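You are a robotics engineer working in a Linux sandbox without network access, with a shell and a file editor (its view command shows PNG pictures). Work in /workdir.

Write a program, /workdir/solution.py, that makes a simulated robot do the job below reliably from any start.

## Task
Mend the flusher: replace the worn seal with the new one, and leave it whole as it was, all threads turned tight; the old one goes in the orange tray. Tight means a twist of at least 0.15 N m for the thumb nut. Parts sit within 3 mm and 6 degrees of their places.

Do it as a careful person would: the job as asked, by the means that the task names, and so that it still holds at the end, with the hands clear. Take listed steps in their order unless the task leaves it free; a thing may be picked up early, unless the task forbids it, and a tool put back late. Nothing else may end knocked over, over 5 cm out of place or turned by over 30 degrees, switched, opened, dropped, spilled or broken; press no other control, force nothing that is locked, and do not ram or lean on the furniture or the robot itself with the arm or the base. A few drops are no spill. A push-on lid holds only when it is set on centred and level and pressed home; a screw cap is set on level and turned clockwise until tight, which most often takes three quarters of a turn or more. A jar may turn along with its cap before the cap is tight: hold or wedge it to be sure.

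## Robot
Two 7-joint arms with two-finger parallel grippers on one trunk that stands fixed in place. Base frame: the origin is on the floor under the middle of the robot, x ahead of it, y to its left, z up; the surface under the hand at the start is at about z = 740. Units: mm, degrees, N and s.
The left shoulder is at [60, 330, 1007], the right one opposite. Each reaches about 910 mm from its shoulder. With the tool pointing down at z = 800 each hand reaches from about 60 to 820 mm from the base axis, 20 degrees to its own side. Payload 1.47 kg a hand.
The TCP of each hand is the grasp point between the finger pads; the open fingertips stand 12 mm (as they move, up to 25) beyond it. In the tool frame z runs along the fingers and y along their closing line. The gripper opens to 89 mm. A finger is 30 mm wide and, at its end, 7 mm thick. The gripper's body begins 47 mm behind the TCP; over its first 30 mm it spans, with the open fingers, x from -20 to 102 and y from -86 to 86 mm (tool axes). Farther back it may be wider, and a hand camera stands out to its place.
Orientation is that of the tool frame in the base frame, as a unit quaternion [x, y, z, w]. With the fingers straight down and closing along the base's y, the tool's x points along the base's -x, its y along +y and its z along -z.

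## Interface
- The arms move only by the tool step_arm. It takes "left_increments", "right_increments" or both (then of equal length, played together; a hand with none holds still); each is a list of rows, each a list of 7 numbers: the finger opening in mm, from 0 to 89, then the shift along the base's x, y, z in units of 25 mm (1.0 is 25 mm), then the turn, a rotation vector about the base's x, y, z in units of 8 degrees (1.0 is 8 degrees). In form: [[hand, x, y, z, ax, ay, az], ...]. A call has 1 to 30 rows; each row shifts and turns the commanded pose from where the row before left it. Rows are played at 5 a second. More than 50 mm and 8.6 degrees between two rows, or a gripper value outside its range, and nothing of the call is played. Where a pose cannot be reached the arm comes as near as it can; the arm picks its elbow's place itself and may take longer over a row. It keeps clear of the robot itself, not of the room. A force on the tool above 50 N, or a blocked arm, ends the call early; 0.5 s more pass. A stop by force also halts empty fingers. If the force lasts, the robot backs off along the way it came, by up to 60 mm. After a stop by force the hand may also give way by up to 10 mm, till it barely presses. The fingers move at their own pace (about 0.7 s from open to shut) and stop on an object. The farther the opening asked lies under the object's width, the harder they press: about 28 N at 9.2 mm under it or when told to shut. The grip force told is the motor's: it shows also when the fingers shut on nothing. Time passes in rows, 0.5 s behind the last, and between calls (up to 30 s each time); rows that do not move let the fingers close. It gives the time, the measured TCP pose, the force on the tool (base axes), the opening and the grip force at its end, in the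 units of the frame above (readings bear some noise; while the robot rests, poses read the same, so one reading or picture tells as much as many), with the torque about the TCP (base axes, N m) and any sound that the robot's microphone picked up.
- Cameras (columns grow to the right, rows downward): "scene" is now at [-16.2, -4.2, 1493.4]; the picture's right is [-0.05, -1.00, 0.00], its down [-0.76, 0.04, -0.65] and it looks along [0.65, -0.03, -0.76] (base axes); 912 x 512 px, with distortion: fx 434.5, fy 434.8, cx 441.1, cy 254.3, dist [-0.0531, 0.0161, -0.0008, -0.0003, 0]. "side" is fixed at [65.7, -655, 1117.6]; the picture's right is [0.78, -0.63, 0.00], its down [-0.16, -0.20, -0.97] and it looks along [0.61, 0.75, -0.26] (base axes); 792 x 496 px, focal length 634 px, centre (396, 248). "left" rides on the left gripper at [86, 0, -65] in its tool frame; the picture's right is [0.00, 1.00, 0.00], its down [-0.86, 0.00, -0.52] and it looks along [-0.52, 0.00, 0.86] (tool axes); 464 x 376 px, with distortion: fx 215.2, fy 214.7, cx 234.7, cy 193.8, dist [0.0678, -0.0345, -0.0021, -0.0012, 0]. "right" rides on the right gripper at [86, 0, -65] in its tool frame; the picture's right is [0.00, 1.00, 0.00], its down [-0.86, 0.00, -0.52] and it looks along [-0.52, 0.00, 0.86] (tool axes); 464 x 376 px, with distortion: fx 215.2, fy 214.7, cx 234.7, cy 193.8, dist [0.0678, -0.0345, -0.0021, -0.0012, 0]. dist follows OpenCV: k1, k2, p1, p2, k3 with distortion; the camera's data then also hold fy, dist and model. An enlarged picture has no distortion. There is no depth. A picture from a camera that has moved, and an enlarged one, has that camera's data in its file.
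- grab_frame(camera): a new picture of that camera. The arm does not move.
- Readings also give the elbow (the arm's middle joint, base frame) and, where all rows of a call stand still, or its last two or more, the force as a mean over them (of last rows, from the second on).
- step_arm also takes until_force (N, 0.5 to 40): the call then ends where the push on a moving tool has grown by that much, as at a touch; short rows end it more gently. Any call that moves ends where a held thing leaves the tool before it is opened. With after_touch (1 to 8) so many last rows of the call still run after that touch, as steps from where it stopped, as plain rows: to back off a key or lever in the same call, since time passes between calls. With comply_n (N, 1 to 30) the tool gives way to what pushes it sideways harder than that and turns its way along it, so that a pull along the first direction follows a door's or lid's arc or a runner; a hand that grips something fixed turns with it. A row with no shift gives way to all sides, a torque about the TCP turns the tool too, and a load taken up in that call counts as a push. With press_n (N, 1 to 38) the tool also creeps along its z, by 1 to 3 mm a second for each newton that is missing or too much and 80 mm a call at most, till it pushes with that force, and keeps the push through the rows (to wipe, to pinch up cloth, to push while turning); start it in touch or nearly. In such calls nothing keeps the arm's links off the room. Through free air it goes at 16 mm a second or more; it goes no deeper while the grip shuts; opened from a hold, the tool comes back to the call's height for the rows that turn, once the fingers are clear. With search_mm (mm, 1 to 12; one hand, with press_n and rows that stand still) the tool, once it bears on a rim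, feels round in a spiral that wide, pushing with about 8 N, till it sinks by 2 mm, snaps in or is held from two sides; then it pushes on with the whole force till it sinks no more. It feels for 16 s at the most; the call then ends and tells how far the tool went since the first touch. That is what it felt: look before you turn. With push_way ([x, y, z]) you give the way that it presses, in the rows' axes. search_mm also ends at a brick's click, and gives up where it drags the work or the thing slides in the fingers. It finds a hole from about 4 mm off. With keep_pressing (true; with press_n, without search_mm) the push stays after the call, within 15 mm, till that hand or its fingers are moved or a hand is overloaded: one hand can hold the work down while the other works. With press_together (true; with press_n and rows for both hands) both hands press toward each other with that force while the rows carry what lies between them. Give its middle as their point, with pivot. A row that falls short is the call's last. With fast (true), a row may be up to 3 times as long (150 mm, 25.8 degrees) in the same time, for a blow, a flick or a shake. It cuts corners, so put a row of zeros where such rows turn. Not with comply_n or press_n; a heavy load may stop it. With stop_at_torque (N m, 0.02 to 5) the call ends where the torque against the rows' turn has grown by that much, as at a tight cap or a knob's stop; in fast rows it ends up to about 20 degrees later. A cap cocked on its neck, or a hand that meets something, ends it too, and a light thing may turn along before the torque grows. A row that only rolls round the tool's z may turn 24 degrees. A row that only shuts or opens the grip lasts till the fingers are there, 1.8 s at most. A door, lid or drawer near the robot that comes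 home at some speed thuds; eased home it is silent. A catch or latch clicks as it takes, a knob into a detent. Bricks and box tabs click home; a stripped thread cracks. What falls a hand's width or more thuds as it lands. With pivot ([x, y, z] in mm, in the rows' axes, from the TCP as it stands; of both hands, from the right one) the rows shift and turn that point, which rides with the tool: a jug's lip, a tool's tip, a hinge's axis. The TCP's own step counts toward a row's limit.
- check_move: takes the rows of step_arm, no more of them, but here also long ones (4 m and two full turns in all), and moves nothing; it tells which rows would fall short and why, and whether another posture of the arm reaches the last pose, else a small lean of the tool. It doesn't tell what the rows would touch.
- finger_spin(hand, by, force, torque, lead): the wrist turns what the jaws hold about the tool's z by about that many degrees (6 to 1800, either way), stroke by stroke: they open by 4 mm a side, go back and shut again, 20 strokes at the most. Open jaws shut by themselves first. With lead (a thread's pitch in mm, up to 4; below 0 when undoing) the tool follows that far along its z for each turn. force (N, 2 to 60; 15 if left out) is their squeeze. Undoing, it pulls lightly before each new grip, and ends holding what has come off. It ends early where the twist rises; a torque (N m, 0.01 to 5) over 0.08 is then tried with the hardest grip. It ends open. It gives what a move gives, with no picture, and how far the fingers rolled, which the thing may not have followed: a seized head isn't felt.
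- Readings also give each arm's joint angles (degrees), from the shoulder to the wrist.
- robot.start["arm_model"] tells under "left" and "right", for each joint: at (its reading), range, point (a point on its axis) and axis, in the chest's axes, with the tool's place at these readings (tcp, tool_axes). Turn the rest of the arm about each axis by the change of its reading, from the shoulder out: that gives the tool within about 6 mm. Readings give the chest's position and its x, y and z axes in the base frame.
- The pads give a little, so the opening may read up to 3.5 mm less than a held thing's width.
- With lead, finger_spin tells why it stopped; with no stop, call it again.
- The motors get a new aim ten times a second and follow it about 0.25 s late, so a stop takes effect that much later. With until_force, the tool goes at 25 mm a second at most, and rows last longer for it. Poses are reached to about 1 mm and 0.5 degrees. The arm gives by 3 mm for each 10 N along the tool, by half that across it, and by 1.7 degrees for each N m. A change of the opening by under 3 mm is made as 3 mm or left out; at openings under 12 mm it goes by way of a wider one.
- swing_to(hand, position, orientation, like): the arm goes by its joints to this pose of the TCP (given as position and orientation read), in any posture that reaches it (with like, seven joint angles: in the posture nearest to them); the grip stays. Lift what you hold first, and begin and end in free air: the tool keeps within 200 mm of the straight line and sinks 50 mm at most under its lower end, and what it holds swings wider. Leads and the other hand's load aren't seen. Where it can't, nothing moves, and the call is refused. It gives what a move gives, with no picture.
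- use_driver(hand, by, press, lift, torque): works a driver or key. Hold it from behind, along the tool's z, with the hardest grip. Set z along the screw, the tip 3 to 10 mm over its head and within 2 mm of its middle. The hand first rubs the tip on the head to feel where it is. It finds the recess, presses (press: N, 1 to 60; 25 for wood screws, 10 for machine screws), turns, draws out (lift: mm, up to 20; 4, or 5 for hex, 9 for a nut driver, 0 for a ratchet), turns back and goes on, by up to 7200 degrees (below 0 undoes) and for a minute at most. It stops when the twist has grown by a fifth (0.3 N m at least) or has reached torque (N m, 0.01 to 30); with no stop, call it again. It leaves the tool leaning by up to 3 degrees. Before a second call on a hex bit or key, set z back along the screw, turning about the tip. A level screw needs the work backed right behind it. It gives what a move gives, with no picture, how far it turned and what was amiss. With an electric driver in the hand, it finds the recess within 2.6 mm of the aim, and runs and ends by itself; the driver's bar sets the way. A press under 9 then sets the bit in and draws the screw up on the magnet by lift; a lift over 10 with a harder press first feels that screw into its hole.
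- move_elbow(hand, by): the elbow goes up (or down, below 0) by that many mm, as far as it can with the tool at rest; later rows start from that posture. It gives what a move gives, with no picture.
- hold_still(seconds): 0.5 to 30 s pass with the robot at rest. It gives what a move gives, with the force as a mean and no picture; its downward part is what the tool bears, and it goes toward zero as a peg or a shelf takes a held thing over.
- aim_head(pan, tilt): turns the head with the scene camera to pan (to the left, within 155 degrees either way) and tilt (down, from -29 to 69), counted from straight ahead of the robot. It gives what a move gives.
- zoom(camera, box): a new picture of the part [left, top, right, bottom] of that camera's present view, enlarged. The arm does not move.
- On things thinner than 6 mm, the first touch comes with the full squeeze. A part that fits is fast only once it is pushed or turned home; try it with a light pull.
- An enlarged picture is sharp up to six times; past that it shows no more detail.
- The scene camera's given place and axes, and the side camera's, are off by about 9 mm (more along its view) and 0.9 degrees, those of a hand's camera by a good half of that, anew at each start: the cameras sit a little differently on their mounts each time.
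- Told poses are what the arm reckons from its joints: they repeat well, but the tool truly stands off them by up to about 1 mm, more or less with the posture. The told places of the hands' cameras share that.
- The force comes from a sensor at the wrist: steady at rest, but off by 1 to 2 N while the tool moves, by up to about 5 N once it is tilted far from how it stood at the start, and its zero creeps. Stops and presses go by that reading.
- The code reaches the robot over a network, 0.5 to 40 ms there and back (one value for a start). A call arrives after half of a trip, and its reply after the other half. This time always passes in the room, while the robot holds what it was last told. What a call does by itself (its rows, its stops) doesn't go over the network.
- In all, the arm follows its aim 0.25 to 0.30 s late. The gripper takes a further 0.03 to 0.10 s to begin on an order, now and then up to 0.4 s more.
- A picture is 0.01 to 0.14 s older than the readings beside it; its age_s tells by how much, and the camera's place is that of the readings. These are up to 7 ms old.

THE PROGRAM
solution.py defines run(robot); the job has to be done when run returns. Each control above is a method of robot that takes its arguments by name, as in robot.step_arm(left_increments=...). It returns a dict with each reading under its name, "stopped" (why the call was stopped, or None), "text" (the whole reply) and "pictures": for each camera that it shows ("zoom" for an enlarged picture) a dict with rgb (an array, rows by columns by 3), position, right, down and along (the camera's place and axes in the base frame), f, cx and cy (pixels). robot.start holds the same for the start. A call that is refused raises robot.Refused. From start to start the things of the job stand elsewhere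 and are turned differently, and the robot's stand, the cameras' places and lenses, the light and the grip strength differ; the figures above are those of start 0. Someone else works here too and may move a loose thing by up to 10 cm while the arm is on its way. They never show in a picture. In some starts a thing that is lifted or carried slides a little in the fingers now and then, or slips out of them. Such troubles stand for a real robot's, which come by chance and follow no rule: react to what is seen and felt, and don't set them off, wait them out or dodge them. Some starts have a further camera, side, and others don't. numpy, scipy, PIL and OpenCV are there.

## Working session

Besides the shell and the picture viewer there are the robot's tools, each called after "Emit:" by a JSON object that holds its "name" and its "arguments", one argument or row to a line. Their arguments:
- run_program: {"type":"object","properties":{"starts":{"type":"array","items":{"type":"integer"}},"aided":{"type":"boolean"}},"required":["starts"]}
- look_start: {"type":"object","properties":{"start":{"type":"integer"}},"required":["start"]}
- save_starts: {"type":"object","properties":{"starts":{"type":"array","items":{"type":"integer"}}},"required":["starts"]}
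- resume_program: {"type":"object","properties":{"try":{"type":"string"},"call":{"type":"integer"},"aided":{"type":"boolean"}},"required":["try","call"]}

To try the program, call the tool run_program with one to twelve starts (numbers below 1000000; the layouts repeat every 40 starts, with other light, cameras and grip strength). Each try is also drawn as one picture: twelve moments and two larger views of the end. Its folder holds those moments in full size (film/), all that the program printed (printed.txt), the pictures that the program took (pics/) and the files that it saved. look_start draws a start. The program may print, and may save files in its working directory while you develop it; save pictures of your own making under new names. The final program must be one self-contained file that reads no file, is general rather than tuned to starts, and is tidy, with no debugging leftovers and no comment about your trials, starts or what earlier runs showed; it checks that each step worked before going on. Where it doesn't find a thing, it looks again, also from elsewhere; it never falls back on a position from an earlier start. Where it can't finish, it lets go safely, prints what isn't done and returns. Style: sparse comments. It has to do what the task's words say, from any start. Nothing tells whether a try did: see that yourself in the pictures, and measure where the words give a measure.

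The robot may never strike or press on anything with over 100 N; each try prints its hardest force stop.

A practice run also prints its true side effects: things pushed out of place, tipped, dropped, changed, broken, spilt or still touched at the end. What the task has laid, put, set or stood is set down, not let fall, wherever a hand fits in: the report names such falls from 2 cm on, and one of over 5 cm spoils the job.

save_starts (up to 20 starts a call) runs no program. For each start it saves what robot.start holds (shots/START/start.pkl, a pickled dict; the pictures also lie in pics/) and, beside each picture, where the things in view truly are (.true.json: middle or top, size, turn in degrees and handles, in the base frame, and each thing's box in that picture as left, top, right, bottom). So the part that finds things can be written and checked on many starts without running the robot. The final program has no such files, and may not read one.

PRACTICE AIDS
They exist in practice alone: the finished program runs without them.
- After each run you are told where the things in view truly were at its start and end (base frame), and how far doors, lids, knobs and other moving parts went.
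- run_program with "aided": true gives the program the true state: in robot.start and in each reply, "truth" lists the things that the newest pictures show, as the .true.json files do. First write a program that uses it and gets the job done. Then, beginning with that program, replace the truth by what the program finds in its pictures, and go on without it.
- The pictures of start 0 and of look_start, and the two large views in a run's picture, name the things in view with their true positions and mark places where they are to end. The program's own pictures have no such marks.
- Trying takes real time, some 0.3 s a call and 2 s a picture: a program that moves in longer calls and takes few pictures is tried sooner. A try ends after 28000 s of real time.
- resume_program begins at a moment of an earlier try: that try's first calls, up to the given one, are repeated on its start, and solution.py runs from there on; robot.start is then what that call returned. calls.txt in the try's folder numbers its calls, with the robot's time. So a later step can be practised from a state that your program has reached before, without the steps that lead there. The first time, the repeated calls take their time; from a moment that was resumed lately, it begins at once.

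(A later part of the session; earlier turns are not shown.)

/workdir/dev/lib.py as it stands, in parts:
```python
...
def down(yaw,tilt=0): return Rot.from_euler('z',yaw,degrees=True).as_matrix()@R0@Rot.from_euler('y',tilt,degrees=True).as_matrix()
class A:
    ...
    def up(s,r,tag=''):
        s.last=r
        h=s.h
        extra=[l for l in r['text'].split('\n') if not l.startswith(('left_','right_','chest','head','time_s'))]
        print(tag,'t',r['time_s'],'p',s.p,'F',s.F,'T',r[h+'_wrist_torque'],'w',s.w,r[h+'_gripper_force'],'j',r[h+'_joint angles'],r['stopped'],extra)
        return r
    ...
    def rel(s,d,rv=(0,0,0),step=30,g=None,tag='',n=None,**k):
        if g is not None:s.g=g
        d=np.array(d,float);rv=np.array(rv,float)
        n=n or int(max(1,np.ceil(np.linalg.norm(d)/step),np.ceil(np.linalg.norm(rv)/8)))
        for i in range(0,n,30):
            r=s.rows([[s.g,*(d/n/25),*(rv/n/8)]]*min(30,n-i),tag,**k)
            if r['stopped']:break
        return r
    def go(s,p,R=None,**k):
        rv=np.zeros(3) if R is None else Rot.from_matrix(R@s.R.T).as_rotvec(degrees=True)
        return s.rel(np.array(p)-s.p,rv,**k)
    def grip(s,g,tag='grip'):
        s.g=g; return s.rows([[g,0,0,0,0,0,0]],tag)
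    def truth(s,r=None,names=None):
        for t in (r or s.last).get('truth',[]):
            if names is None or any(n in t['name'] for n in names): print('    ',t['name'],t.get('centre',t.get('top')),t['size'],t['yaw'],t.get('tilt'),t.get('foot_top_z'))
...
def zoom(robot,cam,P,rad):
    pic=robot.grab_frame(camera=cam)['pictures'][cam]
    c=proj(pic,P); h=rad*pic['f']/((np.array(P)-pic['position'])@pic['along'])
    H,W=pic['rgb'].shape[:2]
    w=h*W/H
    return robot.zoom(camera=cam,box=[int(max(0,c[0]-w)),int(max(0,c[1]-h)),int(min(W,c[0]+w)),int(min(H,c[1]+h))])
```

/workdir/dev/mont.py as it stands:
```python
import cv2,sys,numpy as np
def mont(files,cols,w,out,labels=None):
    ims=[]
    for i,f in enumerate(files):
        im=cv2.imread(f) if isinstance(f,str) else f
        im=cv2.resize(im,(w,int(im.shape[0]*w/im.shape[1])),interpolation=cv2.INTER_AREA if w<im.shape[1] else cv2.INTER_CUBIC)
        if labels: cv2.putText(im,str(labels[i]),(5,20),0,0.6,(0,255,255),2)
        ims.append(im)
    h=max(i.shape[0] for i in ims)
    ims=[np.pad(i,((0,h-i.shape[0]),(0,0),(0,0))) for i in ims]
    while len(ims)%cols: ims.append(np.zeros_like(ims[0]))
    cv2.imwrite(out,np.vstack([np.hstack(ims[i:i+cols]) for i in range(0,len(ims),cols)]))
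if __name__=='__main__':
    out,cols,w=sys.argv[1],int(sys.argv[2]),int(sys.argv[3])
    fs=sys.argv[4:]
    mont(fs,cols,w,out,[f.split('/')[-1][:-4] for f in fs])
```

View /workdir/dev/v.png

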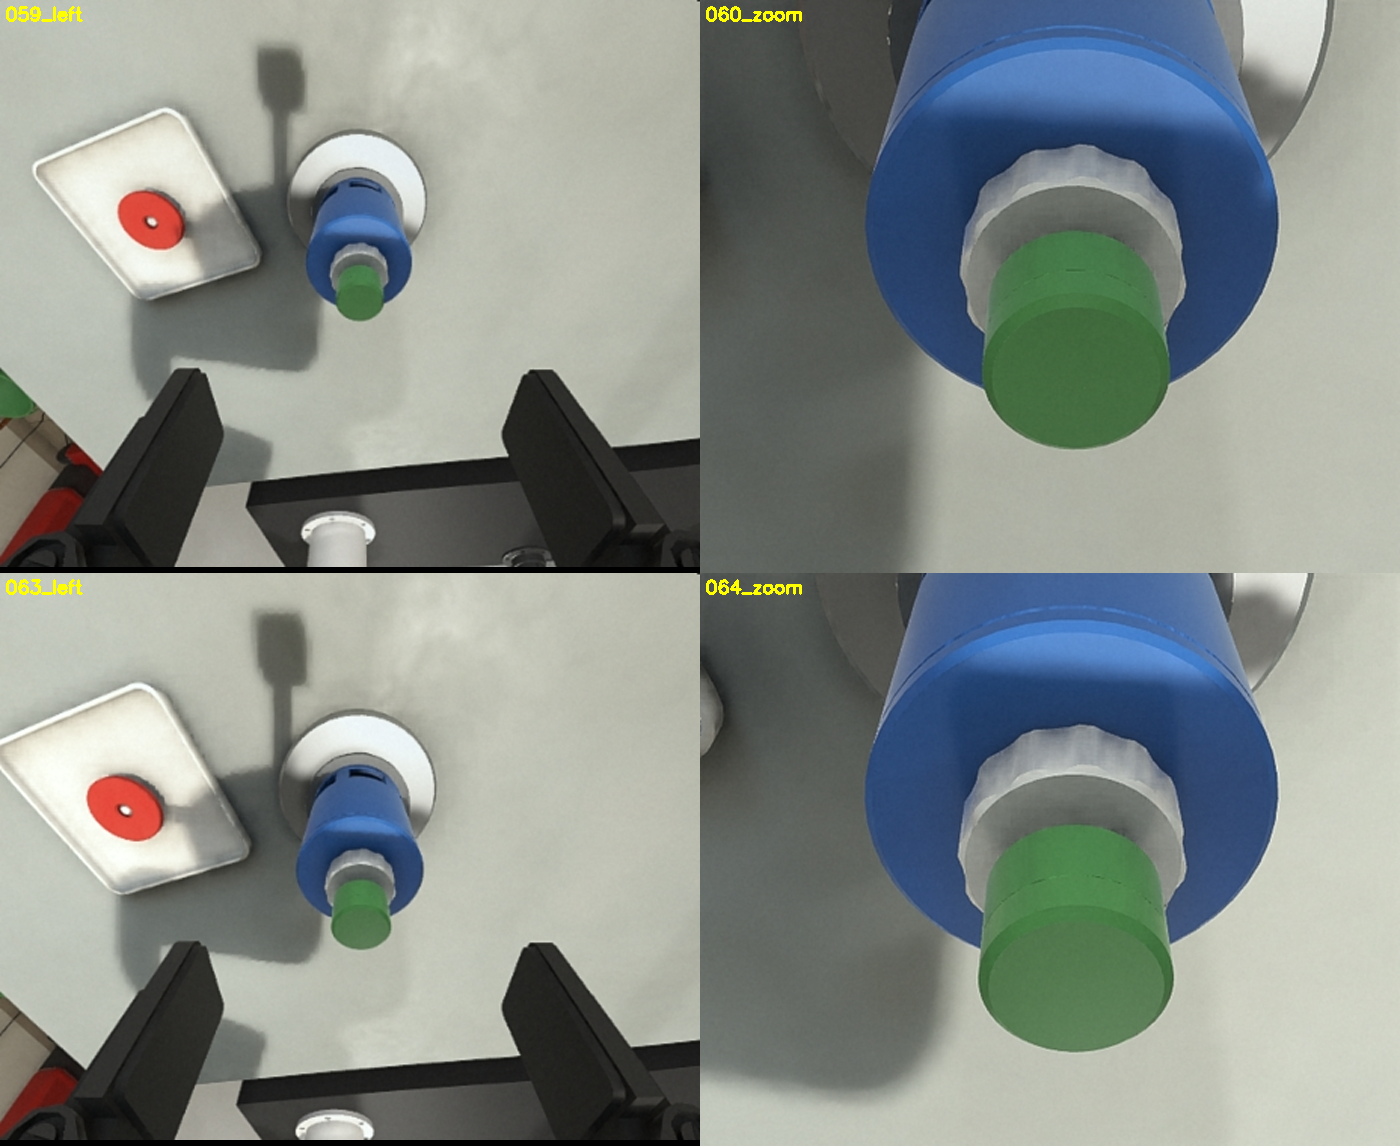

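```bash
cd /workdir; grep '^hold' runs/004_start0/printed.txt | cut -c1-60 | tail -2; grep '^touch 89' runs/004_start0/printed.txt
sed -i "s/extra=\[l for l in r\['text'\].split('\\\\n') if not l.startswith(('left_','right_','chest','head','time_s'))\]/extra=[l for l in r['text'].split('\\\\n') if not l.startswith(('left_','right_','chest','head','time_s','stopped')) and 'allow a turn' not in l]/; s/'j',r\[h+'_joint angles'\],/'j7',r[h+'_joint angles'][6],/" dev/lib.py; grep -n extra dev/lib.py
cat > solution.py <<'E'
import sys; sys.path.insert(0,'/workdir/dev')
from lib import *
def run(robot):
    a=A(robot,'left'); b=A(robot,'right')
    b.rel([0,-220,0])
    a.rel([0,0,0],[0,0,-190])
    R=down(170)
    X=np.array([621,203,0.]); Z=np.array([0,0,1.])
    a.go(X+940*Z,R,g=40)
    a.go(X+903*Z,R);a.go(X+903*Z,R)
    a.grip(10); a.grip(10)
    for i in range(8): a.rel([0,0,2],tag='pull')
    a.rel([0,0,20])
    a.truth(zoom(robot,'side',X+890*Z,50),['cap','seat'])
    zoom(robot,'left',X+895*Z,35)
    P=np.array([480,120,0.])
    a.go(P+940*Z);a.go(P+780*Z)
    a.rel([0,0,-25],step=1,until_force=3,tag='down'); a.grip(40); a.rel([0,0,40])
    a.truth(zoom(robot,'left',P+750*Z,30),['cap'])
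    a.go(P+940*Z); a.go(X+930*Z,R);a.go(X+930*Z,R)
    zoom(robot,'left',X+872*Z,30)
    a.go(X+885*Z,R,g=45);a.go(X+885*Z,R)
    a.up(robot.finger_spin(hand='left',by=-360,lead=-1.25),'spin')
    a.truth(zoom(robot,'side',X+870*Z,50),['nut','seat'])
    a.up(robot.finger_spin(hand='left',by=-360,lead=-1.25),'spin')
    a.truth(zoom(robot,'side',X+870*Z,50),['nut','seat'])
E
```

```text
hold t 52.6 p [450.5 300.1 757.5] F [0.2 0.2 0.5] T [-0.03, 
hold t 60.6 p [450.4 299.9 752.9] F [0.4 0.  0.8] T [-0.04, 
touch 89 t 59.6 p [450.5 299.8 752.8] F [ 0.2 -0.2  0.9] T [0.01, 0.04, -0.01] w 88.8 0.2 j [-25.8, 13.1, 28.1, 145.2, -16.3, 23.8, 6.9] stopped in row 20 (left hand): the force on the tool changed by as much as was asked; the commanded pose now lies on the row's line, as far along as the tool got ["left joints allow a turn about the tool's z of: [210.0, -180.0]", "stopped in row 20 (left hand): the force on the tool changed by as much as was asked; the commanded pose now lies on the row's line, as far along as the tool got"]
12:        extra=[l for l in r['text'].split('\n') if not l.startswith(('left_','right_','chest','head','time_s','stopped')) and 'allow a turn' not in l]
13:        print(tag,'t',r['time_s'],'p',s.p,'F',s.F,'T',r[h+'_wrist_torque'],'w',s.w,r[h+'_gripper_force'],'j7',r[h+'_joint angles'][6],r['stopped'],extra)
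```

Emit:
{"name": "run_program", "arguments": {
  "starts": [0],
  "aided": true
}}

```text
start 0: the program ran to its end; ended at 106 s after 40 calls; force stops 0; side effects: none; picture: runs/005_start0/film.png
truly, at the start (base frame, mm): valve seat middle [621.0, 203.0, 813.0], turned -110.0 degrees; new seal middle [638.0, 368.0, 757.0], turned -81.0 degrees; valve cage middle [621.0, 203.0, 816.0], turned -110.0 degrees; thumb nut middle [621.0, 203.0, 864.0], turned -110.0 degrees; rod cap middle [621.0, 203.0, 884.0], turned -110.0 degrees; worn seal middle [621.0, 203.0, 793.0], turned -110.0 degrees; orange tray top [595.0, -285.0, 744.0], turned -90.0 degrees; spares tray middle [638.0, 368.0, 749.0], turned -81.0 degrees
truly, at the end (base frame, mm): valve seat middle [621.0, 203.0, 813.0], turned -110.0 degrees; new seal middle [638.0, 368.0, 757.0], turned -81.0 degrees; valve cage middle [621.0, 203.0, 816.0], turned -110.0 degrees; thumb nut middle [621.0, 203.0, 866.0], turned -117.0 degrees; rod cap middle [479.0, 119.0, 749.0], turned -111.0 degrees; worn seal middle [621.0, 203.0, 793.0], turned -110.0 degrees; orange tray top [595.0, -285.0, 744.0], turned -90.0 degrees; spares tray middle [638.0, 368.0, 749.0], turned -81.0 degrees; flusher leaflet middle [886.0, 46.0, 873.0], turned -100.0 degrees
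01, 0.0] w 21.6 27.6 j7 13.6 None []
pull t 16.8 p [621.7 202.6 913.6] F [0.2 0.3 0. ] T [-0.05, 0.03, 0.01] w 21.6 28.1 j7 13.6 None []
pull t 17.6 p [621.6 202.7 915.5] F [0.2 0.1 0.4] T [-0.01, 0.04, 0.0] w 21.6 28.0 j7 13.5 None []
pull t 18.3 p [621.6 202.6 917.6] F [0.1 0.1 0.3] T [-0.02, 0.01, 0.01] w 21.6 27.8 j7 13.4 None []
pull t 19.1 p [621.5 202.9 919. ] F [0.2 0.5 0. ] T [-0.08, 0.02, -0.02] w 21.6 27.8 j7 13.4 None []
 t 19.8 p [620.9 202.5 939. ] F [-0.1  0.3  0.2] T [-0.06, -0.01, -0.01] w 21.6 27.7 j7 12.8 None []
     valve seat [621.0, 203.0, 813.0] [112.0, 112.0, 146.0] -110.0 0 [740.0, 886.0]
     rod cap [620.0, 203.0, 921.0] [22.0, 22.0, 17.0] -111.0 0 [912.0, 929.0]
 t 21.6 p [480.7 120.4 939.9] F [0.3 0.2 0.2] T [-0.02, 0.04, 0.0] w 21.6 27.9 j7 17.8 None []
 t 23.4 p [480.  119.1 781.2] F [0.  0.1 0.4] T [-0.01, -0.01, -0.01] w 21.6 28.0 j7 32.3 None []
down t 27.2 p [480.4 118.9 767.1] F [0.1 0.3 0.2] T [-0.04, 0.02, -0.01] w 21.6 27.8 j7 33.7 stopped in row 17 (left hand): the force on the tool changed by as much as was asked; the commanded pose now lies on the row's line, as far along as the tool got []
grip t 28.4 p [480.4 118.9 767.1] F [0.5 0.3 0.2] T [-0.04, 0.07, -0.01] w 39.7 0.0 j7 33.7 None []
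 t 29.3 p [480.3 120.1 807.5] F [0.7 0.2 0.5] T [-0.03, 0.07, -0.01] w 39.7 0.1 j7 29.3 None []
     rod cap [479.0, 119.0, 749.0] [22.0, 22.0, 17.0] -111.0 0 [740.0, 757.0]
 t 30.9 p [479.4 120.3 939.8] F [0.3 0.4 0.4] T [-0.06, 0.04, -0.02] w 39.7 0.0 j7 17.7 None []
 t 32.6 p [621.6 202.1 929.9] F [0.4 0.1 0. ] T [-0.02, 0.04, -0.01] w 39.7 0.1 j7 13.2 None []
 t 33.4 p [620.7 202.6 929.6] F [0.1 0.2 0.2] T [-0.04, 0.02, 0.0] w 39.7 0.1 j7 13.7 None []
 t 34.4 p [621.  202.7 885.8] F [0.  0.3 0.1] T [-0.05, -0.01, 0.0] w 44.7 0.1 j7 14.4 None []
 t 35.1 p [620.4 204.3 884.5] F [0. 0. 0.] T [0.0, -0.01, -0.01] w 44.7 0.1 j7 14.3 None []
spin t 71.3 p [620.9 203.2 885.7] F [0.2 0.3 0. ] T [-0.04, 0.02, -0.01] w 44.1 0.1 j7 9.1 None ['fingers rolled: -360.0', 'strokes: 4']
     valve seat [621.0, 203.0, 813.0] [112.0, 112.0, 146.0] -110.0 0 [740.0, 886.0]
     thumb nut [621.0, 203.0, 865.0] [30.0, 29.0, 12.0] -115.0 0 [859.0, 871.0]
spin t 106.3 p [621.2 203.  886.9] F [0.  0.5 0. ] T [-0.08, -0.03, 0.0] w 43.7 0.0 j7 7.5 None ['fingers rolled: -360.0', 'strokes: 4']
     valve seat [621.0, 203.0, 813.0] [112.0, 112.0, 146.0] -110.0 0 [740.0, 886.0]
     thumb nut [621.0, 203.0, 866.0] [30.0, 29.0, 12.0] -117.0 0 [860.0, 872.0]
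```

```bash
cd /workdir; sed -n 3,14p runs/005_start0/printed.txt; tail -12 runs/005_start0/calls.txt; cd runs/005_start0/pics; python3 /workdir/dev/mont.py /workdir/dev/v.png 3 600 $(ls *zoom.png)
```

```text
 t 9.7 p [621.7 202.7 939.5] F [0.  0.2 0.6] T [-0.01, -0.02, -0.01] w 40.3 0.0 j7 12.3 None []
 t 10.6 p [619.6 203.  902.9] F [-0.2  0.3  0.4] T [-0.05, -0.04, 0.0] w 40.3 0.1 j7 13.9 None []
 t 11.4 p [621.8 202.9 903. ] F [0.1 0.1 0.2] T [-0.02, 0.02, 0.0] w 40.3 0.0 j7 13.9 None []
grip t 12.3 p [621.8 202.9 902.9] F [-0.3  0.3  0. ] T [-0.05, -0.01, 0.01] w 21.6 28.0 j7 13.9 None []
grip t 13.1 p [621.8 202.9 902.9] F [-0.3  0.1 -0.1] T [-0.03, -0.01, 0.01] w 21.6 27.6 j7 13.9 None []
pull t 13.8 p [621.8 202.9 902.9] F [ 1.5 -0.4 -4.2] T [-0.05, -0.01, 0.0] w 21.6 27.5 j7 13.9 None []
pull t 14.6 p [622.1 203.  907.6] F [ 0.1 -0.1 -0.3] T [0.01, 0.01, 0.0] w 21.6 27.8 j7 13.8 None ['heard: pop']
pull t 15.3 p [621.9 203.  909.5] F [ 0.3  0.2 -0.1] T [-0.04, 0.05, 0.01] w 21.6 27.8 j7 13.7 None []
pull t 16.1 p [621.9 202.7 911.6] F [0.  0.2 0. ] T [-0.03, -0.01, 0.0] w 21.6 27.6 j7 13.6 None []
pull t 16.8 p [621.7 202.6 913.6] F [0.2 0.3 0. ] T [-0.05, 0.03, 0.01] w 21.6 28.1 j7 13.6 None []
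pull t 17.6 p [621.6 202.7 915.5] F [0.2 0.1 0.4] T [-0.01, 0.04, 0.0] w 21.6 28.0 j7 13.5 None []
pull t 18.3 p [621.6 202.6 917.6] F [0.1 0.1 0.3] T [-0.02, 0.01, 0.01] w 21.6 27.8 j7 13.4 None []
29 32.6 s step_arm
30 33.4 s step_arm
31 33.4 s grab_frame
32 33.4 s zoom
33 34.4 s step_arm
34 35.1 s step_arm
35 71.3 s finger_spin
36 71.3 s grab_frame
37 71.3 s zoom
38 106.3 s finger_spin
39 106.3 s grab_frame
40 106.3 s zoom
```

View /workdir/dev/v.png

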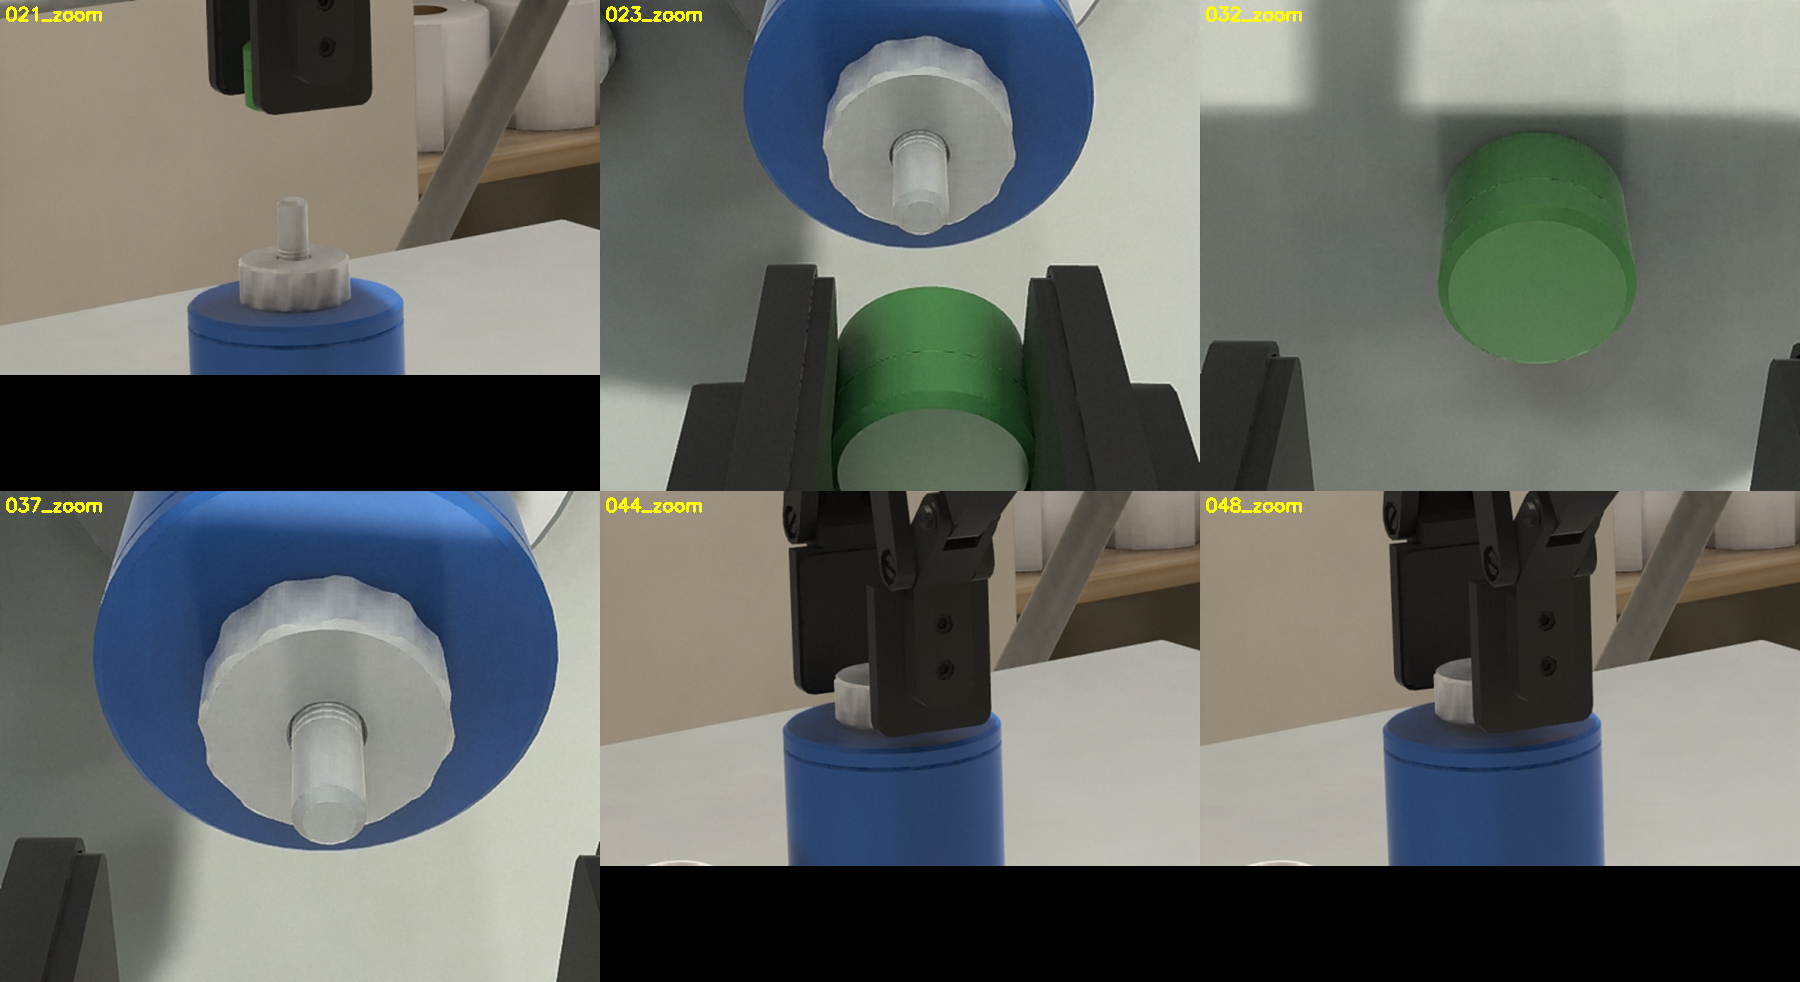

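```bash
cd /workdir; cat > solution.py <<'E'
import sys; sys.path.insert(0,'/workdir/dev')
from lib import *
def run(robot):
    a=A(robot,'left')
    X=np.array([621,203,0.]); Z=np.array([0,0,1.])
    a.up(robot.hold_still(seconds=.5))
    for i in range(8):
        r=a.up(robot.finger_spin(hand='left',by=-720,lead=-1.25),'spin')
        a.truth(r,['nut'])
        if r['left_gripper_force']>5: break
    print(r['text'])
    a.truth(zoom(robot,'side',X+870*Z,50),['nut','seat'])
E
```

```text
(no output)
```

Emit:
{"name": "resume_program", "arguments": {
  "try": "005_start0",
  "call": 38,
  "aided": true
}}

```text
start 0: the program ran to its end; ended at 243 s after 6 calls; force stops 0; side effects: fv nut is still touched; picture: runs/006_start0/film.png
truly, at the start (base frame, mm): valve seat middle [621.0, 203.0, 813.0], turned -110.0 degrees; new seal middle [638.0, 368.0, 757.0], turned -81.0 degrees; valve cage middle [621.0, 203.0, 816.0], turned -110.0 degrees; thumb nut middle [621.0, 203.0, 864.0], turned -110.0 degrees; rod cap middle [621.0, 203.0, 884.0], turned -110.0 degrees; worn seal middle [621.0, 203.0, 793.0], turned -110.0 degrees; orange tray top [595.0, -285.0, 744.0], turned -90.0 degrees; spares tray middle [638.0, 368.0, 749.0], turned -81.0 degrees
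truly, at the end (base frame, mm): valve seat middle [621.0, 203.0, 813.0], turned -110.0 degrees; new seal middle [638.0, 368.0, 757.0], turned -81.0 degrees; valve cage middle [621.0, 203.0, 816.0], turned -110.0 degrees; thumb nut middle [621.0, 203.0, 877.0], turned 43.0 degrees; rod cap middle [479.0, 119.0, 749.0], turned -111.0 degrees; worn seal middle [621.0, 203.0, 793.0], turned -110.0 degrees; orange tray top [595.0, -285.0, 744.0], turned -90.0 degrees; spares tray middle [638.0, 368.0, 749.0], turned -81.0 degrees; flusher leaflet middle [886.0, 46.0, 873.0], turned -100.0 degrees
 t 107.3 p [621.  203.1 886.9] F [-0.1  0.2  0.2] T [-0.03, -0.03, 0.0] w 43.7 0.2 j7 7.5 None []
spin t 169.8 p [620.8 203.  889.7] F [ 0.4 -0.1 -0.1] T [0.02, 0.06, 0.01] w 43.7 0.0 j7 6.0 None ['fingers rolled: -720.0', 'strokes: 6']
     thumb nut [621.0, 203.0, 869.0] [30.0, 29.0, 12.0] -118.0 0 [863.0, 875.0]
spin t 234.4 p [620.6 203.2 892.9] F [ 0.7  0.  -0.1] T [0.02, 0.1, -0.01] w 43.7 0.0 j7 5.4 None ['fingers rolled: -720.0', 'strokes: 6']
     thumb nut [621.0, 203.0, 871.0] [30.0, 29.0, 12.0] -117.0 0 [865.0, 877.0]
spin t 242.9 p [621.2 202.6 898.8] F [ 0.   0.  -0.1] T [0.03, -0.02, -0.01] w 28.3 27.9 j7 157.8 it has come off its thread and is still held ['fingers rolled: -160.0', 'strokes: 2']
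     thumb nut [621.0, 203.0, 877.0] [30.0, 29.0, 12.0] 43.0 1 [871.0, 883.0]
time_s: 242.9
left_position: [621.2, 202.6, 898.8]
left_orientation: [0.252, 0.968, 0.002, -0.006]
left_ft_force: [0.0, 0.0, -0.1]
left_wrist_torque: [0.03, -0.02, -0.01]
left_gripper_width: 28.3
left_gripper_force: 27.9
left_joint angles: [29.3, 25.3, -19.5, 96.2, 9.1, 60.7, 157.8]
left_elbow: [217.0, 262.1, 1251.1]
right_position: [377.9, -323.0, 1148.2]
right_orientation: [0.001, 1.0, 0.0, 0.001]
right_ft_force: [0.2, -0.4, -0.2]
right_wrist_torque: [0.06, 0.01, 0.0]
right_gripper_width: 88.8
right_gripper_force: 0.1
right_joint angles: [38.9, -32.6, -24.5, 113.3, -13.0, 96.7, -163.6]
right_elbow: [-18.1, -421.1, 1280.0]
chest position: [0.1, -0.1, 1006.9]
chest axes: [[1.0, 0.0, 0.0], [0.0, 1.0, 0.0], [0.0, 0.0, 1.0]]
head pan, tilt: [-2.8, 49.3]
fingers rolled: -160.0
strokes: 2
stopped: it has come off its thread and is still held
     valve seat [621.0, 203.0, 813.0] [112.0, 112.0, 146.0] -110.0 0 [740.0, 886.0]
     thumb nut [621.0, 203.0, 877.0] [30.0, 29.0, 12.0] 43.0 1 [871.0, 883.0]
```

```bash
cd /workdir; ls runs; cat $(ls -d runs/* | tail -1)/printed.txt | head -20 | cut -c1-260
```

```text
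003_start0
004_start0
005_start0
006_start0
 t 107.3 p [621.  203.1 886.9] F [-0.1  0.2  0.2] T [-0.03, -0.03, 0.0] w 43.7 0.2 j7 7.5 None []
spin t 169.8 p [620.8 203.  889.7] F [ 0.4 -0.1 -0.1] T [0.02, 0.06, 0.01] w 43.7 0.0 j7 6.0 None ['fingers rolled: -720.0', 'strokes: 6']
     thumb nut [621.0, 203.0, 869.0] [30.0, 29.0, 12.0] -118.0 0 [863.0, 875.0]
spin t 234.4 p [620.6 203.2 892.9] F [ 0.7  0.  -0.1] T [0.02, 0.1, -0.01] w 43.7 0.0 j7 5.4 None ['fingers rolled: -720.0', 'strokes: 6']
     thumb nut [621.0, 203.0, 871.0] [30.0, 29.0, 12.0] -117.0 0 [865.0, 877.0]
spin t 242.9 p [621.2 202.6 898.8] F [ 0.   0.  -0.1] T [0.03, -0.02, -0.01] w 28.3 27.9 j7 157.8 it has come off its thread and is still held ['fingers rolled: -160.0', 'strokes: 2']
     thumb nut [621.0, 203.0, 877.0] [30.0, 29.0, 12.0] 43.0 1 [871.0, 883.0]
time_s: 242.9
left_position: [621.2, 202.6, 898.8]
left_orientation: [0.252, 0.968, 0.002, -0.006]
left_ft_force: [0.0, 0.0, -0.1]
left_wrist_torque: [0.03, -0.02, -0.01]
left_gripper_width: 28.3
left_gripper_force: 27.9
left_joint angles: [29.3, 25.3, -19.5, 96.2, 9.1, 60.7, 157.8]
left_elbow: [217.0, 262.1, 1251.1]
right_position: [377.9, -323.0, 1148.2]
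right_orientation: [0.001, 1.0, 0.0, 0.001]
right_ft_force: [0.2, -0.4, -0.2]
right_wrist_torque: [0.06, 0.01, 0.0]
```

```bash
cd /workdir; tail -7 runs/006_start0/calls.txt; cat > solution.py <<'E'
import sys; sys.path.insert(0,'/workdir/dev')
from lib import *
def run(robot):
    a=A(robot,'left'); a.g=15
    X=np.array([621,203,0.]); Z=np.array([0,0,1.])
    a.up(robot.hold_still(seconds=.5))
    a.rel([0,0,35])
    a.rel([0,0,0],[0,0,-160])
    R=down(170); a.go(X+935*Z,R)
    zoom(robot,'left',X+912*Z,28)
    def park(P,z,g,name,rad):
        P=np.array([*P,0.])
        a.go(P+a.p[2]*Z,R);a.go(P+(z+8)*Z,R)
        a.rel([0,0,-25],step=1.5,until_force=3,tag='down'); a.grip(g); 
        a.go(P+(z+60)*Z,R)
        a.truth(zoom(robot,'left',P+(z-18)*Z,rad),[name])
        a.go(P+960*Z,R)
    park([480,200],763,45,'nut',30)
    a.go(X+960*Z,R,g=75);a.go(X+925*Z,R)
    zoom(robot,'left',X+862*Z,42)
    a.go(X+857*Z,R); a.grip(45)
    a.rel([0,0,60],step=8);a.rel([0,0,60],step=8)
    a.truth(zoom(robot,'side',X+825*Z,85))
    zoom(robot,'left',X+925*Z,50)
    park([480,350],822,75,'cage',50)
    a.go(X+960*Z,R,g=60);a.go(X+925*Z,R)
    a.truth(zoom(robot,'left',X+845*Z,42))
    a.go(X+1000*Z,R)
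    a.truth(zoom(robot,'side',X+830*Z,65))
E
```

```text
38 106.3 s finger_spin
39 107.3 s hold_still
40 169.8 s finger_spin
41 234.4 s finger_spin
42 242.9 s finger_spin
43 242.9 s grab_frame
44 242.9 s zoom
```

Emit:
{"name": "resume_program", "arguments": {
  "try": "006_start0",
  "call": 42,
  "aided": true
}}

```text
start 0: the program ran to its end; ended at 281 s after 41 calls; force stops 0; side effects: none; picture: runs/007_start0/film.png
truly, at the start (base frame, mm): valve seat middle [621.0, 203.0, 813.0], turned -110.0 degrees; new seal middle [638.0, 368.0, 757.0], turned -81.0 degrees; valve cage middle [621.0, 203.0, 816.0], turned -110.0 degrees; thumb nut middle [621.0, 203.0, 864.0], turned -110.0 degrees; rod cap middle [621.0, 203.0, 884.0], turned -110.0 degrees; worn seal middle [621.0, 203.0, 793.0], turned -110.0 degrees; orange tray top [595.0, -285.0, 744.0], turned -90.0 degrees; spares tray middle [638.0, 368.0, 749.0], turned -81.0 degrees
truly, at the end (base frame, mm): valve seat middle [621.0, 203.0, 813.0], turned -110.0 degrees; new seal middle [638.0, 368.0, 757.0], turned -81.0 degrees; lift tube middle [621.0, 203.0, 823.0], turned -110.0 degrees; float middle [621.0, 203.0, 826.0], turned -110.0 degrees; valve cage middle [481.0, 349.0, 781.0], turned -111.0 degrees; thumb nut middle [481.0, 200.0, 746.0], turned -118.0 degrees; rod cap middle [479.0, 119.0, 749.0], turned -111.0 degrees; worn seal middle [621.0, 203.0, 793.0], turned -110.0 degrees; orange tray top [595.0, -285.0, 744.0], turned -90.0 degrees; spares tray middle [638.0, 368.0, 749.0], turned -81.0 degrees; flusher leaflet middle [886.0, 46.0, 873.0], turned -100.0 degrees
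commanded pose now lies on the row's line, as far along as the tool got []
grip t 274.7 p [481.  349.9 821.7] F [ 0.2 -0.1 -0.2] T [0.03, 0.02, -0.01] w 75.2 0.1 j7 -13.5 None []
 t 275.9 p [479.3 349.9 881.9] F [ 0.2  0.1 -0.2] T [0.0, 0.02, -0.01] w 75.2 0.0 j7 -12.2 None []
     valve cage [481.0, 349.0, 781.0] [58.0, 58.0, 83.0] -111.0 0 [740.0, 823.0]
 t 277.0 p [479.9 349.9 960. ] F [ 0.1  0.  -0.1] T [0.01, 0.0, 0.0] w 75.2 0.1 j7 -13.0 None []
 t 279.0 p [621.6 202.9 960.4] F [ 0.4  0.1 -0.3] T [0.01, 0.05, 0.0] w 60.5 0.0 j7 4.2 None []
 t 279.9 p [620.7 203.  924.8] F [0.2 0.1 0.1] T [0.01, 0.02, 0.01] w 60.5 0.0 j7 3.7 None []
     valve seat [621.0, 203.0, 813.0] [112.0, 112.0, 146.0] -110.0 0 [740.0, 886.0]
     new seal [638.0, 368.0, 757.0] [48.0, 46.0, 6.0] -81.0 0 [754.0, 760.0]
     lift tube [621.0, 203.0, 823.0] [44.0, 42.0, 54.0] -110.0 0 [796.0, 850.0]
     float [621.0, 203.0, 826.0] [44.0, 44.0, 28.0] -110.0 0 [812.0, 840.0]
     valve cage [481.0, 349.0, 781.0] [58.0, 58.0, 83.0] -111.0 0 [740.0, 823.0]
     thumb nut [481.0, 200.0, 746.0] [30.0, 29.0, 12.0] -118.0 0 [740.0, 752.0]
     rod cap [479.0, 119.0, 749.0] [22.0, 22.0, 17.0] -111.0 0 [740.0, 757.0]
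     worn seal [621.0, 203.0, 793.0] [48.0, 46.0, 6.0] -110.0 0 [790.0, 796.0]
     orange tray [595.0, -285.0, 744.0] [116.0, 116.0] -90.0 None None
     spares tray [638.0, 368.0, 749.0] [130.0, 130.0, 18.0] -81.0 0 [740.0, 758.0]
     flusher leaflet [886.0, 46.0, 873.0] [420.0, 193.0, 265.0] -100.0 0 [740.0, 1005.0]
 t 281.1 p [621.  203.3 999.2] F [ 0.5 -0.2 -0.7] T [0.05, 0.07, -0.01] w 60.5 0.0 j7 3.6 None []
     valve seat [621.0, 203.0, 813.0] [112.0, 112.0, 146.0] -110.0 0 [740.0, 886.0]
     new seal [638.0, 368.0, 757.0] [48.0, 46.0, 6.0] -81.0 0 [754.0, 760.0]
     lift tube [621.0, 203.0, 823.0] [44.0, 42.0, 54.0] -110.0 0 [796.0, 850.0]
     float [621.0, 203.0, 826.0] [44.0, 44.0, 28.0] -110.0 0 [812.0, 840.0]
     valve cage [481.0, 349.0, 781.0] [58.0, 58.0, 83.0] -111.0 0 [740.0, 823.0]
     thumb nut [481.0, 200.0, 746.0] [30.0, 29.0, 12.0] -118.0 0 [740.0, 752.0]
     rod cap [479.0, 119.0, 749.0] [22.0, 22.0, 17.0] -111.0 0 [740.0, 757.0]
     worn seal [621.0, 203.0, 793.0] [48.0, 46.0, 6.0] -110.0 0 [790.0, 796.0]
     orange tray [595.0, -285.0, 744.0] [116.0, 116.0] -90.0 None None
     spares tray [638.0, 368.0, 749.0] [130.0, 130.0, 18.0] -81.0 0 [740.0, 758.0]
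     flusher leaflet [886.0, 46.0, 873.0] [420.0, 193.0, 265.0] -100.0 0 [740.0, 1005.0]
```

```bash
cd /workdir; D=$(ls -d runs/* | tail -1); cat $D/printed.txt | cut -c1-130 | head -40; cd $D/pics; python3 /workdir/dev/mont.py /workdir/dev/v.png 4 500 $(ls *zoom.png)
```

```text
 t 243.9 p [620.9 202.7 898.5] F [ 0.  -0.2 -0.1] T [0.05, -0.02, -0.01] w 28.3 28.3 j7 157.8 None []
 t 244.9 p [620.6 202.4 932.8] F [ 0.4  0.3 -0.1] T [-0.03, 0.04, -0.01] w 28.3 27.7 j7 158.3 None []
 t 249.4 p [621.  202.6 933.7] F [ 0.3 -0.1 -0.3] T [0.02, 0.03, 0.0] w 28.3 27.9 j7 4.5 None []
 t 250.2 p [621.2 203.4 934.5] F [ 0.3 -0.1 -0.4] T [0.03, 0.02, 0.0] w 28.3 27.8 j7 3.2 None []
 t 251.8 p [479.5 199.3 934.4] F [ 0.3  0.  -0.4] T [0.01, 0.04, 0.0] w 28.3 28.0 j7 7.3 None []
 t 253.5 p [480.4 200.2 771.6] F [ 0.4 -0.2 -0.3] T [0.05, 0.05, -0.01] w 28.3 27.9 j7 8.7 None []
down t 255.0 p [481.1 199.9 767.4] F [0.5 0.2 0. ] T [0.0, 0.06, 0.01] w 28.3 28.0 j7 8.7 stopped in row 5 (left hand): the force 
grip t 256.0 p [481.1 199.9 767.4] F [ 0.3 -0.2  0.1] T [0.04, 0.04, 0.0] w 44.7 0.1 j7 8.7 None []
 t 256.9 p [478.4 200.2 822.7] F [ 0.2 -0.1  0. ] T [0.04, 0.04, -0.02] w 44.7 0.1 j7 7.9 None []
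     thumb nut [481.0, 200.0, 746.0] [30.0, 29.0, 12.0] -118.0 0 [740.0, 752.0]
 t 258.5 p [479.9 200.1 960.6] F [-0.1  0.3 -0.5] T [-0.01, -0.01, 0.0] w 44.7 0.1 j7 6.5 None []
 t 260.2 p [622.2 203.4 959.9] F [ 0.1 -0.1 -0.2] T [0.04, 0.01, 0.0] w 74.8 0.1 j7 3.4 None []
 t 261.1 p [620.8 202.6 925.6] F [0.  0.  0.1] T [0.04, 0.01, 0.01] w 74.8 0.1 j7 3.6 None []
 t 262.3 p [621.3 202.9 856.9] F [ 0.3 -0.1  0.3] T [0.03, 0.04, 0.0] w 74.8 0.1 j7 4.3 None []
grip t 263.5 p [621.  203.1 856.4] F [ 0.3 -0.1 -0.2] T [0.05, 0.06, 0.0] w 56.7 28.0 j7 4.3 None []
 t 265.6 p [620.6 203.1 916.7] F [ 0.2 -0.2 -0.7] T [0.05, 0.01, -0.02] w 56.7 28.1 j7 4.0 None []
 t 267.8 p [621.3 203.3 976.7] F [ 0.3 -0.2 -0.7] T [0.03, 0.03, -0.01] w 56.7 28.4 j7 3.8 None []
     valve seat [621.0, 203.0, 813.0] [112.0, 112.0, 146.0] -110.0 0 [740.0, 886.0]
     new seal [638.0, 368.0, 757.0] [48.0, 46.0, 6.0] -81.0 0 [754.0, 760.0]
     lift tube [621.0, 203.0, 823.0] [44.0, 42.0, 54.0] -110.0 0 [796.0, 850.0]
     float [621.0, 203.0, 826.0] [44.0, 44.0, 28.0] -110.0 0 [812.0, 840.0]
     valve cage [622.0, 203.0, 937.0] [58.0, 58.0, 83.0] -110.0 0 [895.0, 978.0]
     thumb nut [481.0, 200.0, 746.0] [30.0, 29.0, 12.0] -118.0 0 [740.0, 752.0]
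     rod cap [479.0, 119.0, 749.0] [22.0, 22.0, 17.0] -111.0 0 [740.0, 757.0]
     worn seal [621.0, 203.0, 793.0] [48.0, 46.0, 6.0] -110.0 0 [790.0, 796.0]
     orange tray [595.0, -285.0, 744.0] [116.0, 116.0] -90.0 None None
     spares tray [638.0, 368.0, 749.0] [130.0, 130.0, 18.0] -81.0 0 [740.0, 758.0]
     flusher leaflet [886.0, 46.0, 873.0] [420.0, 193.0, 265.0] -100.0 0 [740.0, 1005.0]
 t 270.0 p [479.1 350.2 976.6] F [ 0.1 -0.1 -0.5] T [0.04, 0.01, 0.0] w 56.7 27.7 j7 -11.9 None []
 t 271.6 p [480.9 350.  829.9] F [ 0.2 -0.3 -0.4] T [0.06, 0.02, 0.0] w 56.7 28.3 j7 -13.4 None []
down t 273.8 p [481.  349.9 821.7] F [ 0.3  0.2 -0.1] T [0.01, 0.02, 0.0] w 56.7 28.5 j7 -13.5 stopped in row 8 (left hand): the f
grip t 274.7 p [481.  349.9 821.7] F [ 0.2 -0.1 -0.2] T [0.03, 0.02, -0.01] w 75.2 0.1 j7 -13.5 None []
 t 275.9 p [479.3 349.9 881.9] F [ 0.2  0.1 -0.2] T [0.0, 0.02, -0.01] w 75.2 0.0 j7 -12.2 None []
     valve cage [481.0, 349.0, 781.0] [58.0, 58.0, 83.0] -111.0 0 [740.0, 823.0]
 t 277.0 p [479.9 349.9 960. ] F [ 0.1  0.  -0.1] T [0.01, 0.0, 0.0] w 75.2 0.1 j7 -13.0 None []
 t 279.0 p [621.6 202.9 960.4] F [ 0.4  0.1 -0.3] T [0.01, 0.05, 0.0] w 60.5 0.0 j7 4.2 None []
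 t 279.9 p [620.7 203.  924.8] F [0.2 0.1 0.1] T [0.01, 0.02, 0.01] w 60.5 0.0 j7 3.7 None []
     valve seat [621.0, 203.0, 813.0] [112.0, 112.0, 146.0] -110.0 0 [740.0, 886.0]
     new seal [638.0, 368.0, 757.0] [48.0, 46.0, 6.0] -81.0 0 [754.0, 760.0]
     lift tube [621.0, 203.0, 823.0] [44.0, 42.0, 54.0] -110.0 0 [796.0, 850.0]
```

View /workdir/dev/v.png

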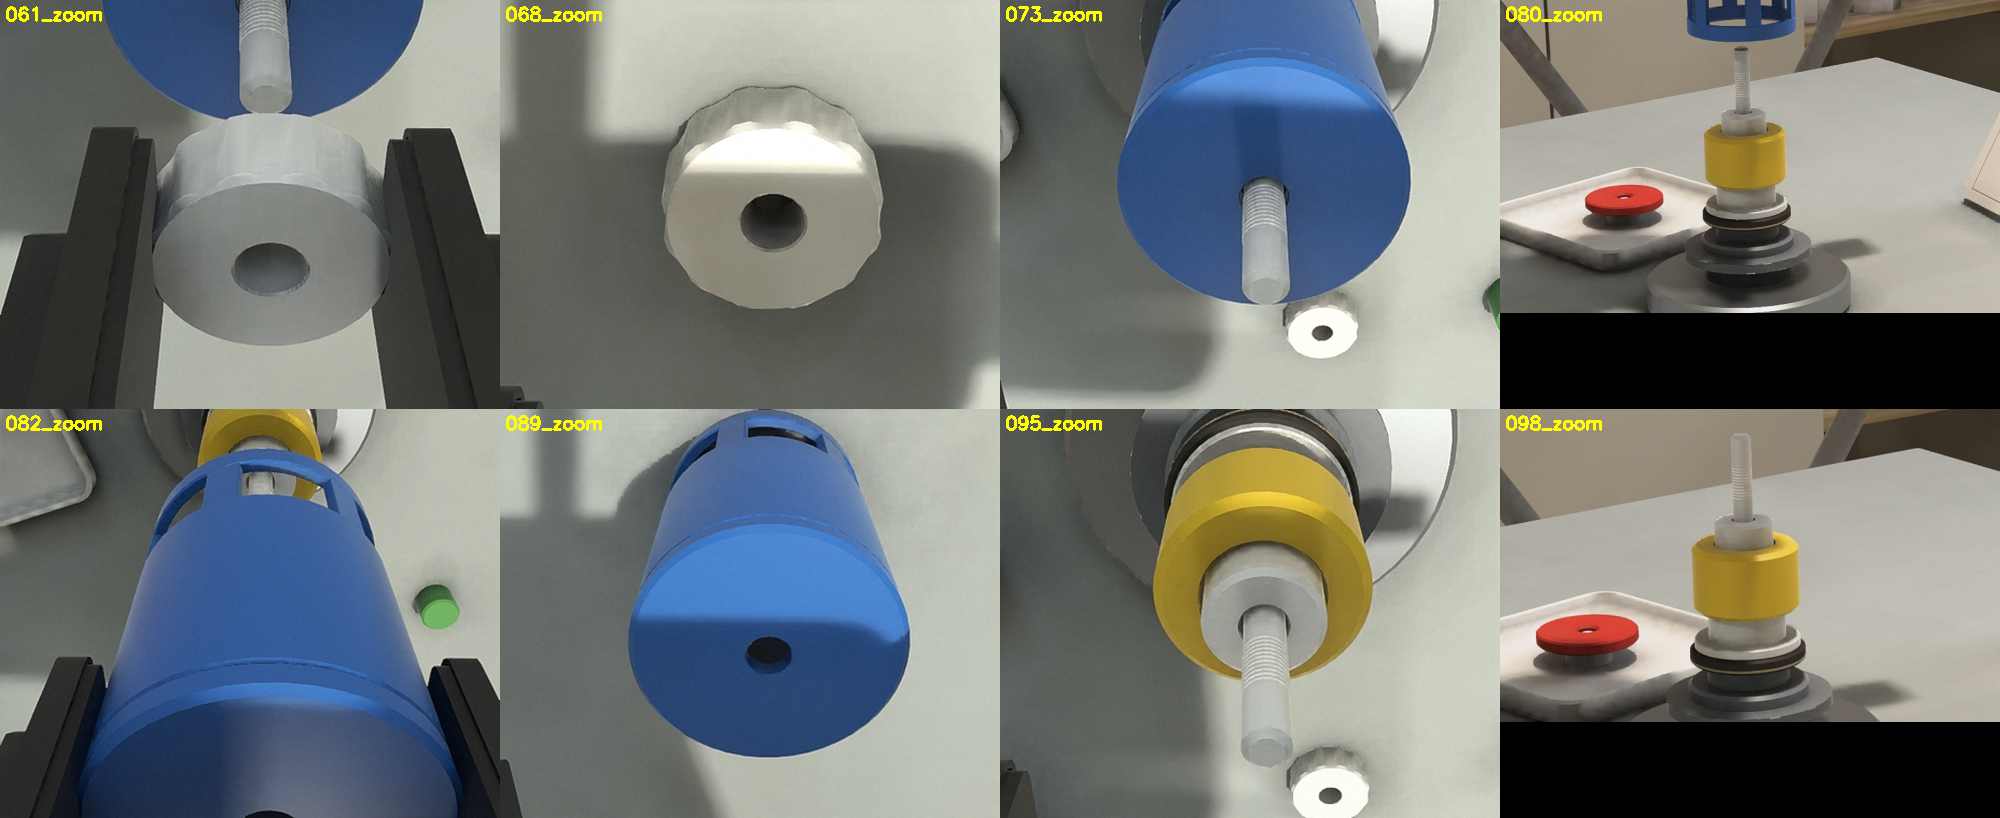

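```bash
cd /workdir; tail -2 runs/007_start0/calls.txt; cat > solution.py <<'E'
import sys; sys.path.insert(0,'/workdir/dev')
from lib import *
def run(robot):
    a=A(robot,'left'); a.g=47
    X=np.array([621,203,0.]); Z=np.array([0,0,1.])
    a.up(robot.hold_still(seconds=.5))
    R=down(170)
    a.go(X+1000*Z,down(141),g=47)
    r=zoom(robot,'side',X+1060*Z,95)
    pickle.dump((r['pictures']['zoom'],a.p,a.R),open('/workdir/dev/hand.pkl','wb'))
    a.go(X+930*Z,R,g=36)
    a.go(X+866.7*Z,R,step=15)
    a.grip(10)
    a.rel([0,0,50],step=8);a.rel([0,0,55],step=8)
    a.truth(zoom(robot,'left',X+935*Z,40),['tube','float'])
    a.truth(zoom(robot,'side',X+825*Z,85),['tube','float','seal'])
    P=np.array([370,260,0.])
    a.go(P+a.p[2]*Z,R);a.go(P+818*Z,R)
    a.rel([0,0,-25],step=1.5,until_force=3,tag='down'); a.grip(40); 
    a.go(P+860*Z,R)
    a.truth(zoom(robot,'left',P+780*Z,45),['tube','float'])
    a.go(P+960*Z,R)
    a.go(X+930*Z,R,g=66)
    zoom(robot,'left',X+830*Z,60)
    R=down(170,30)
    a.go(X+930*Z,R)
    print(a.R)
    zoom(robot,'left',X+840*Z,60)
E
```

```text
82 281.1 s grab_frame
83 281.1 s zoom
```

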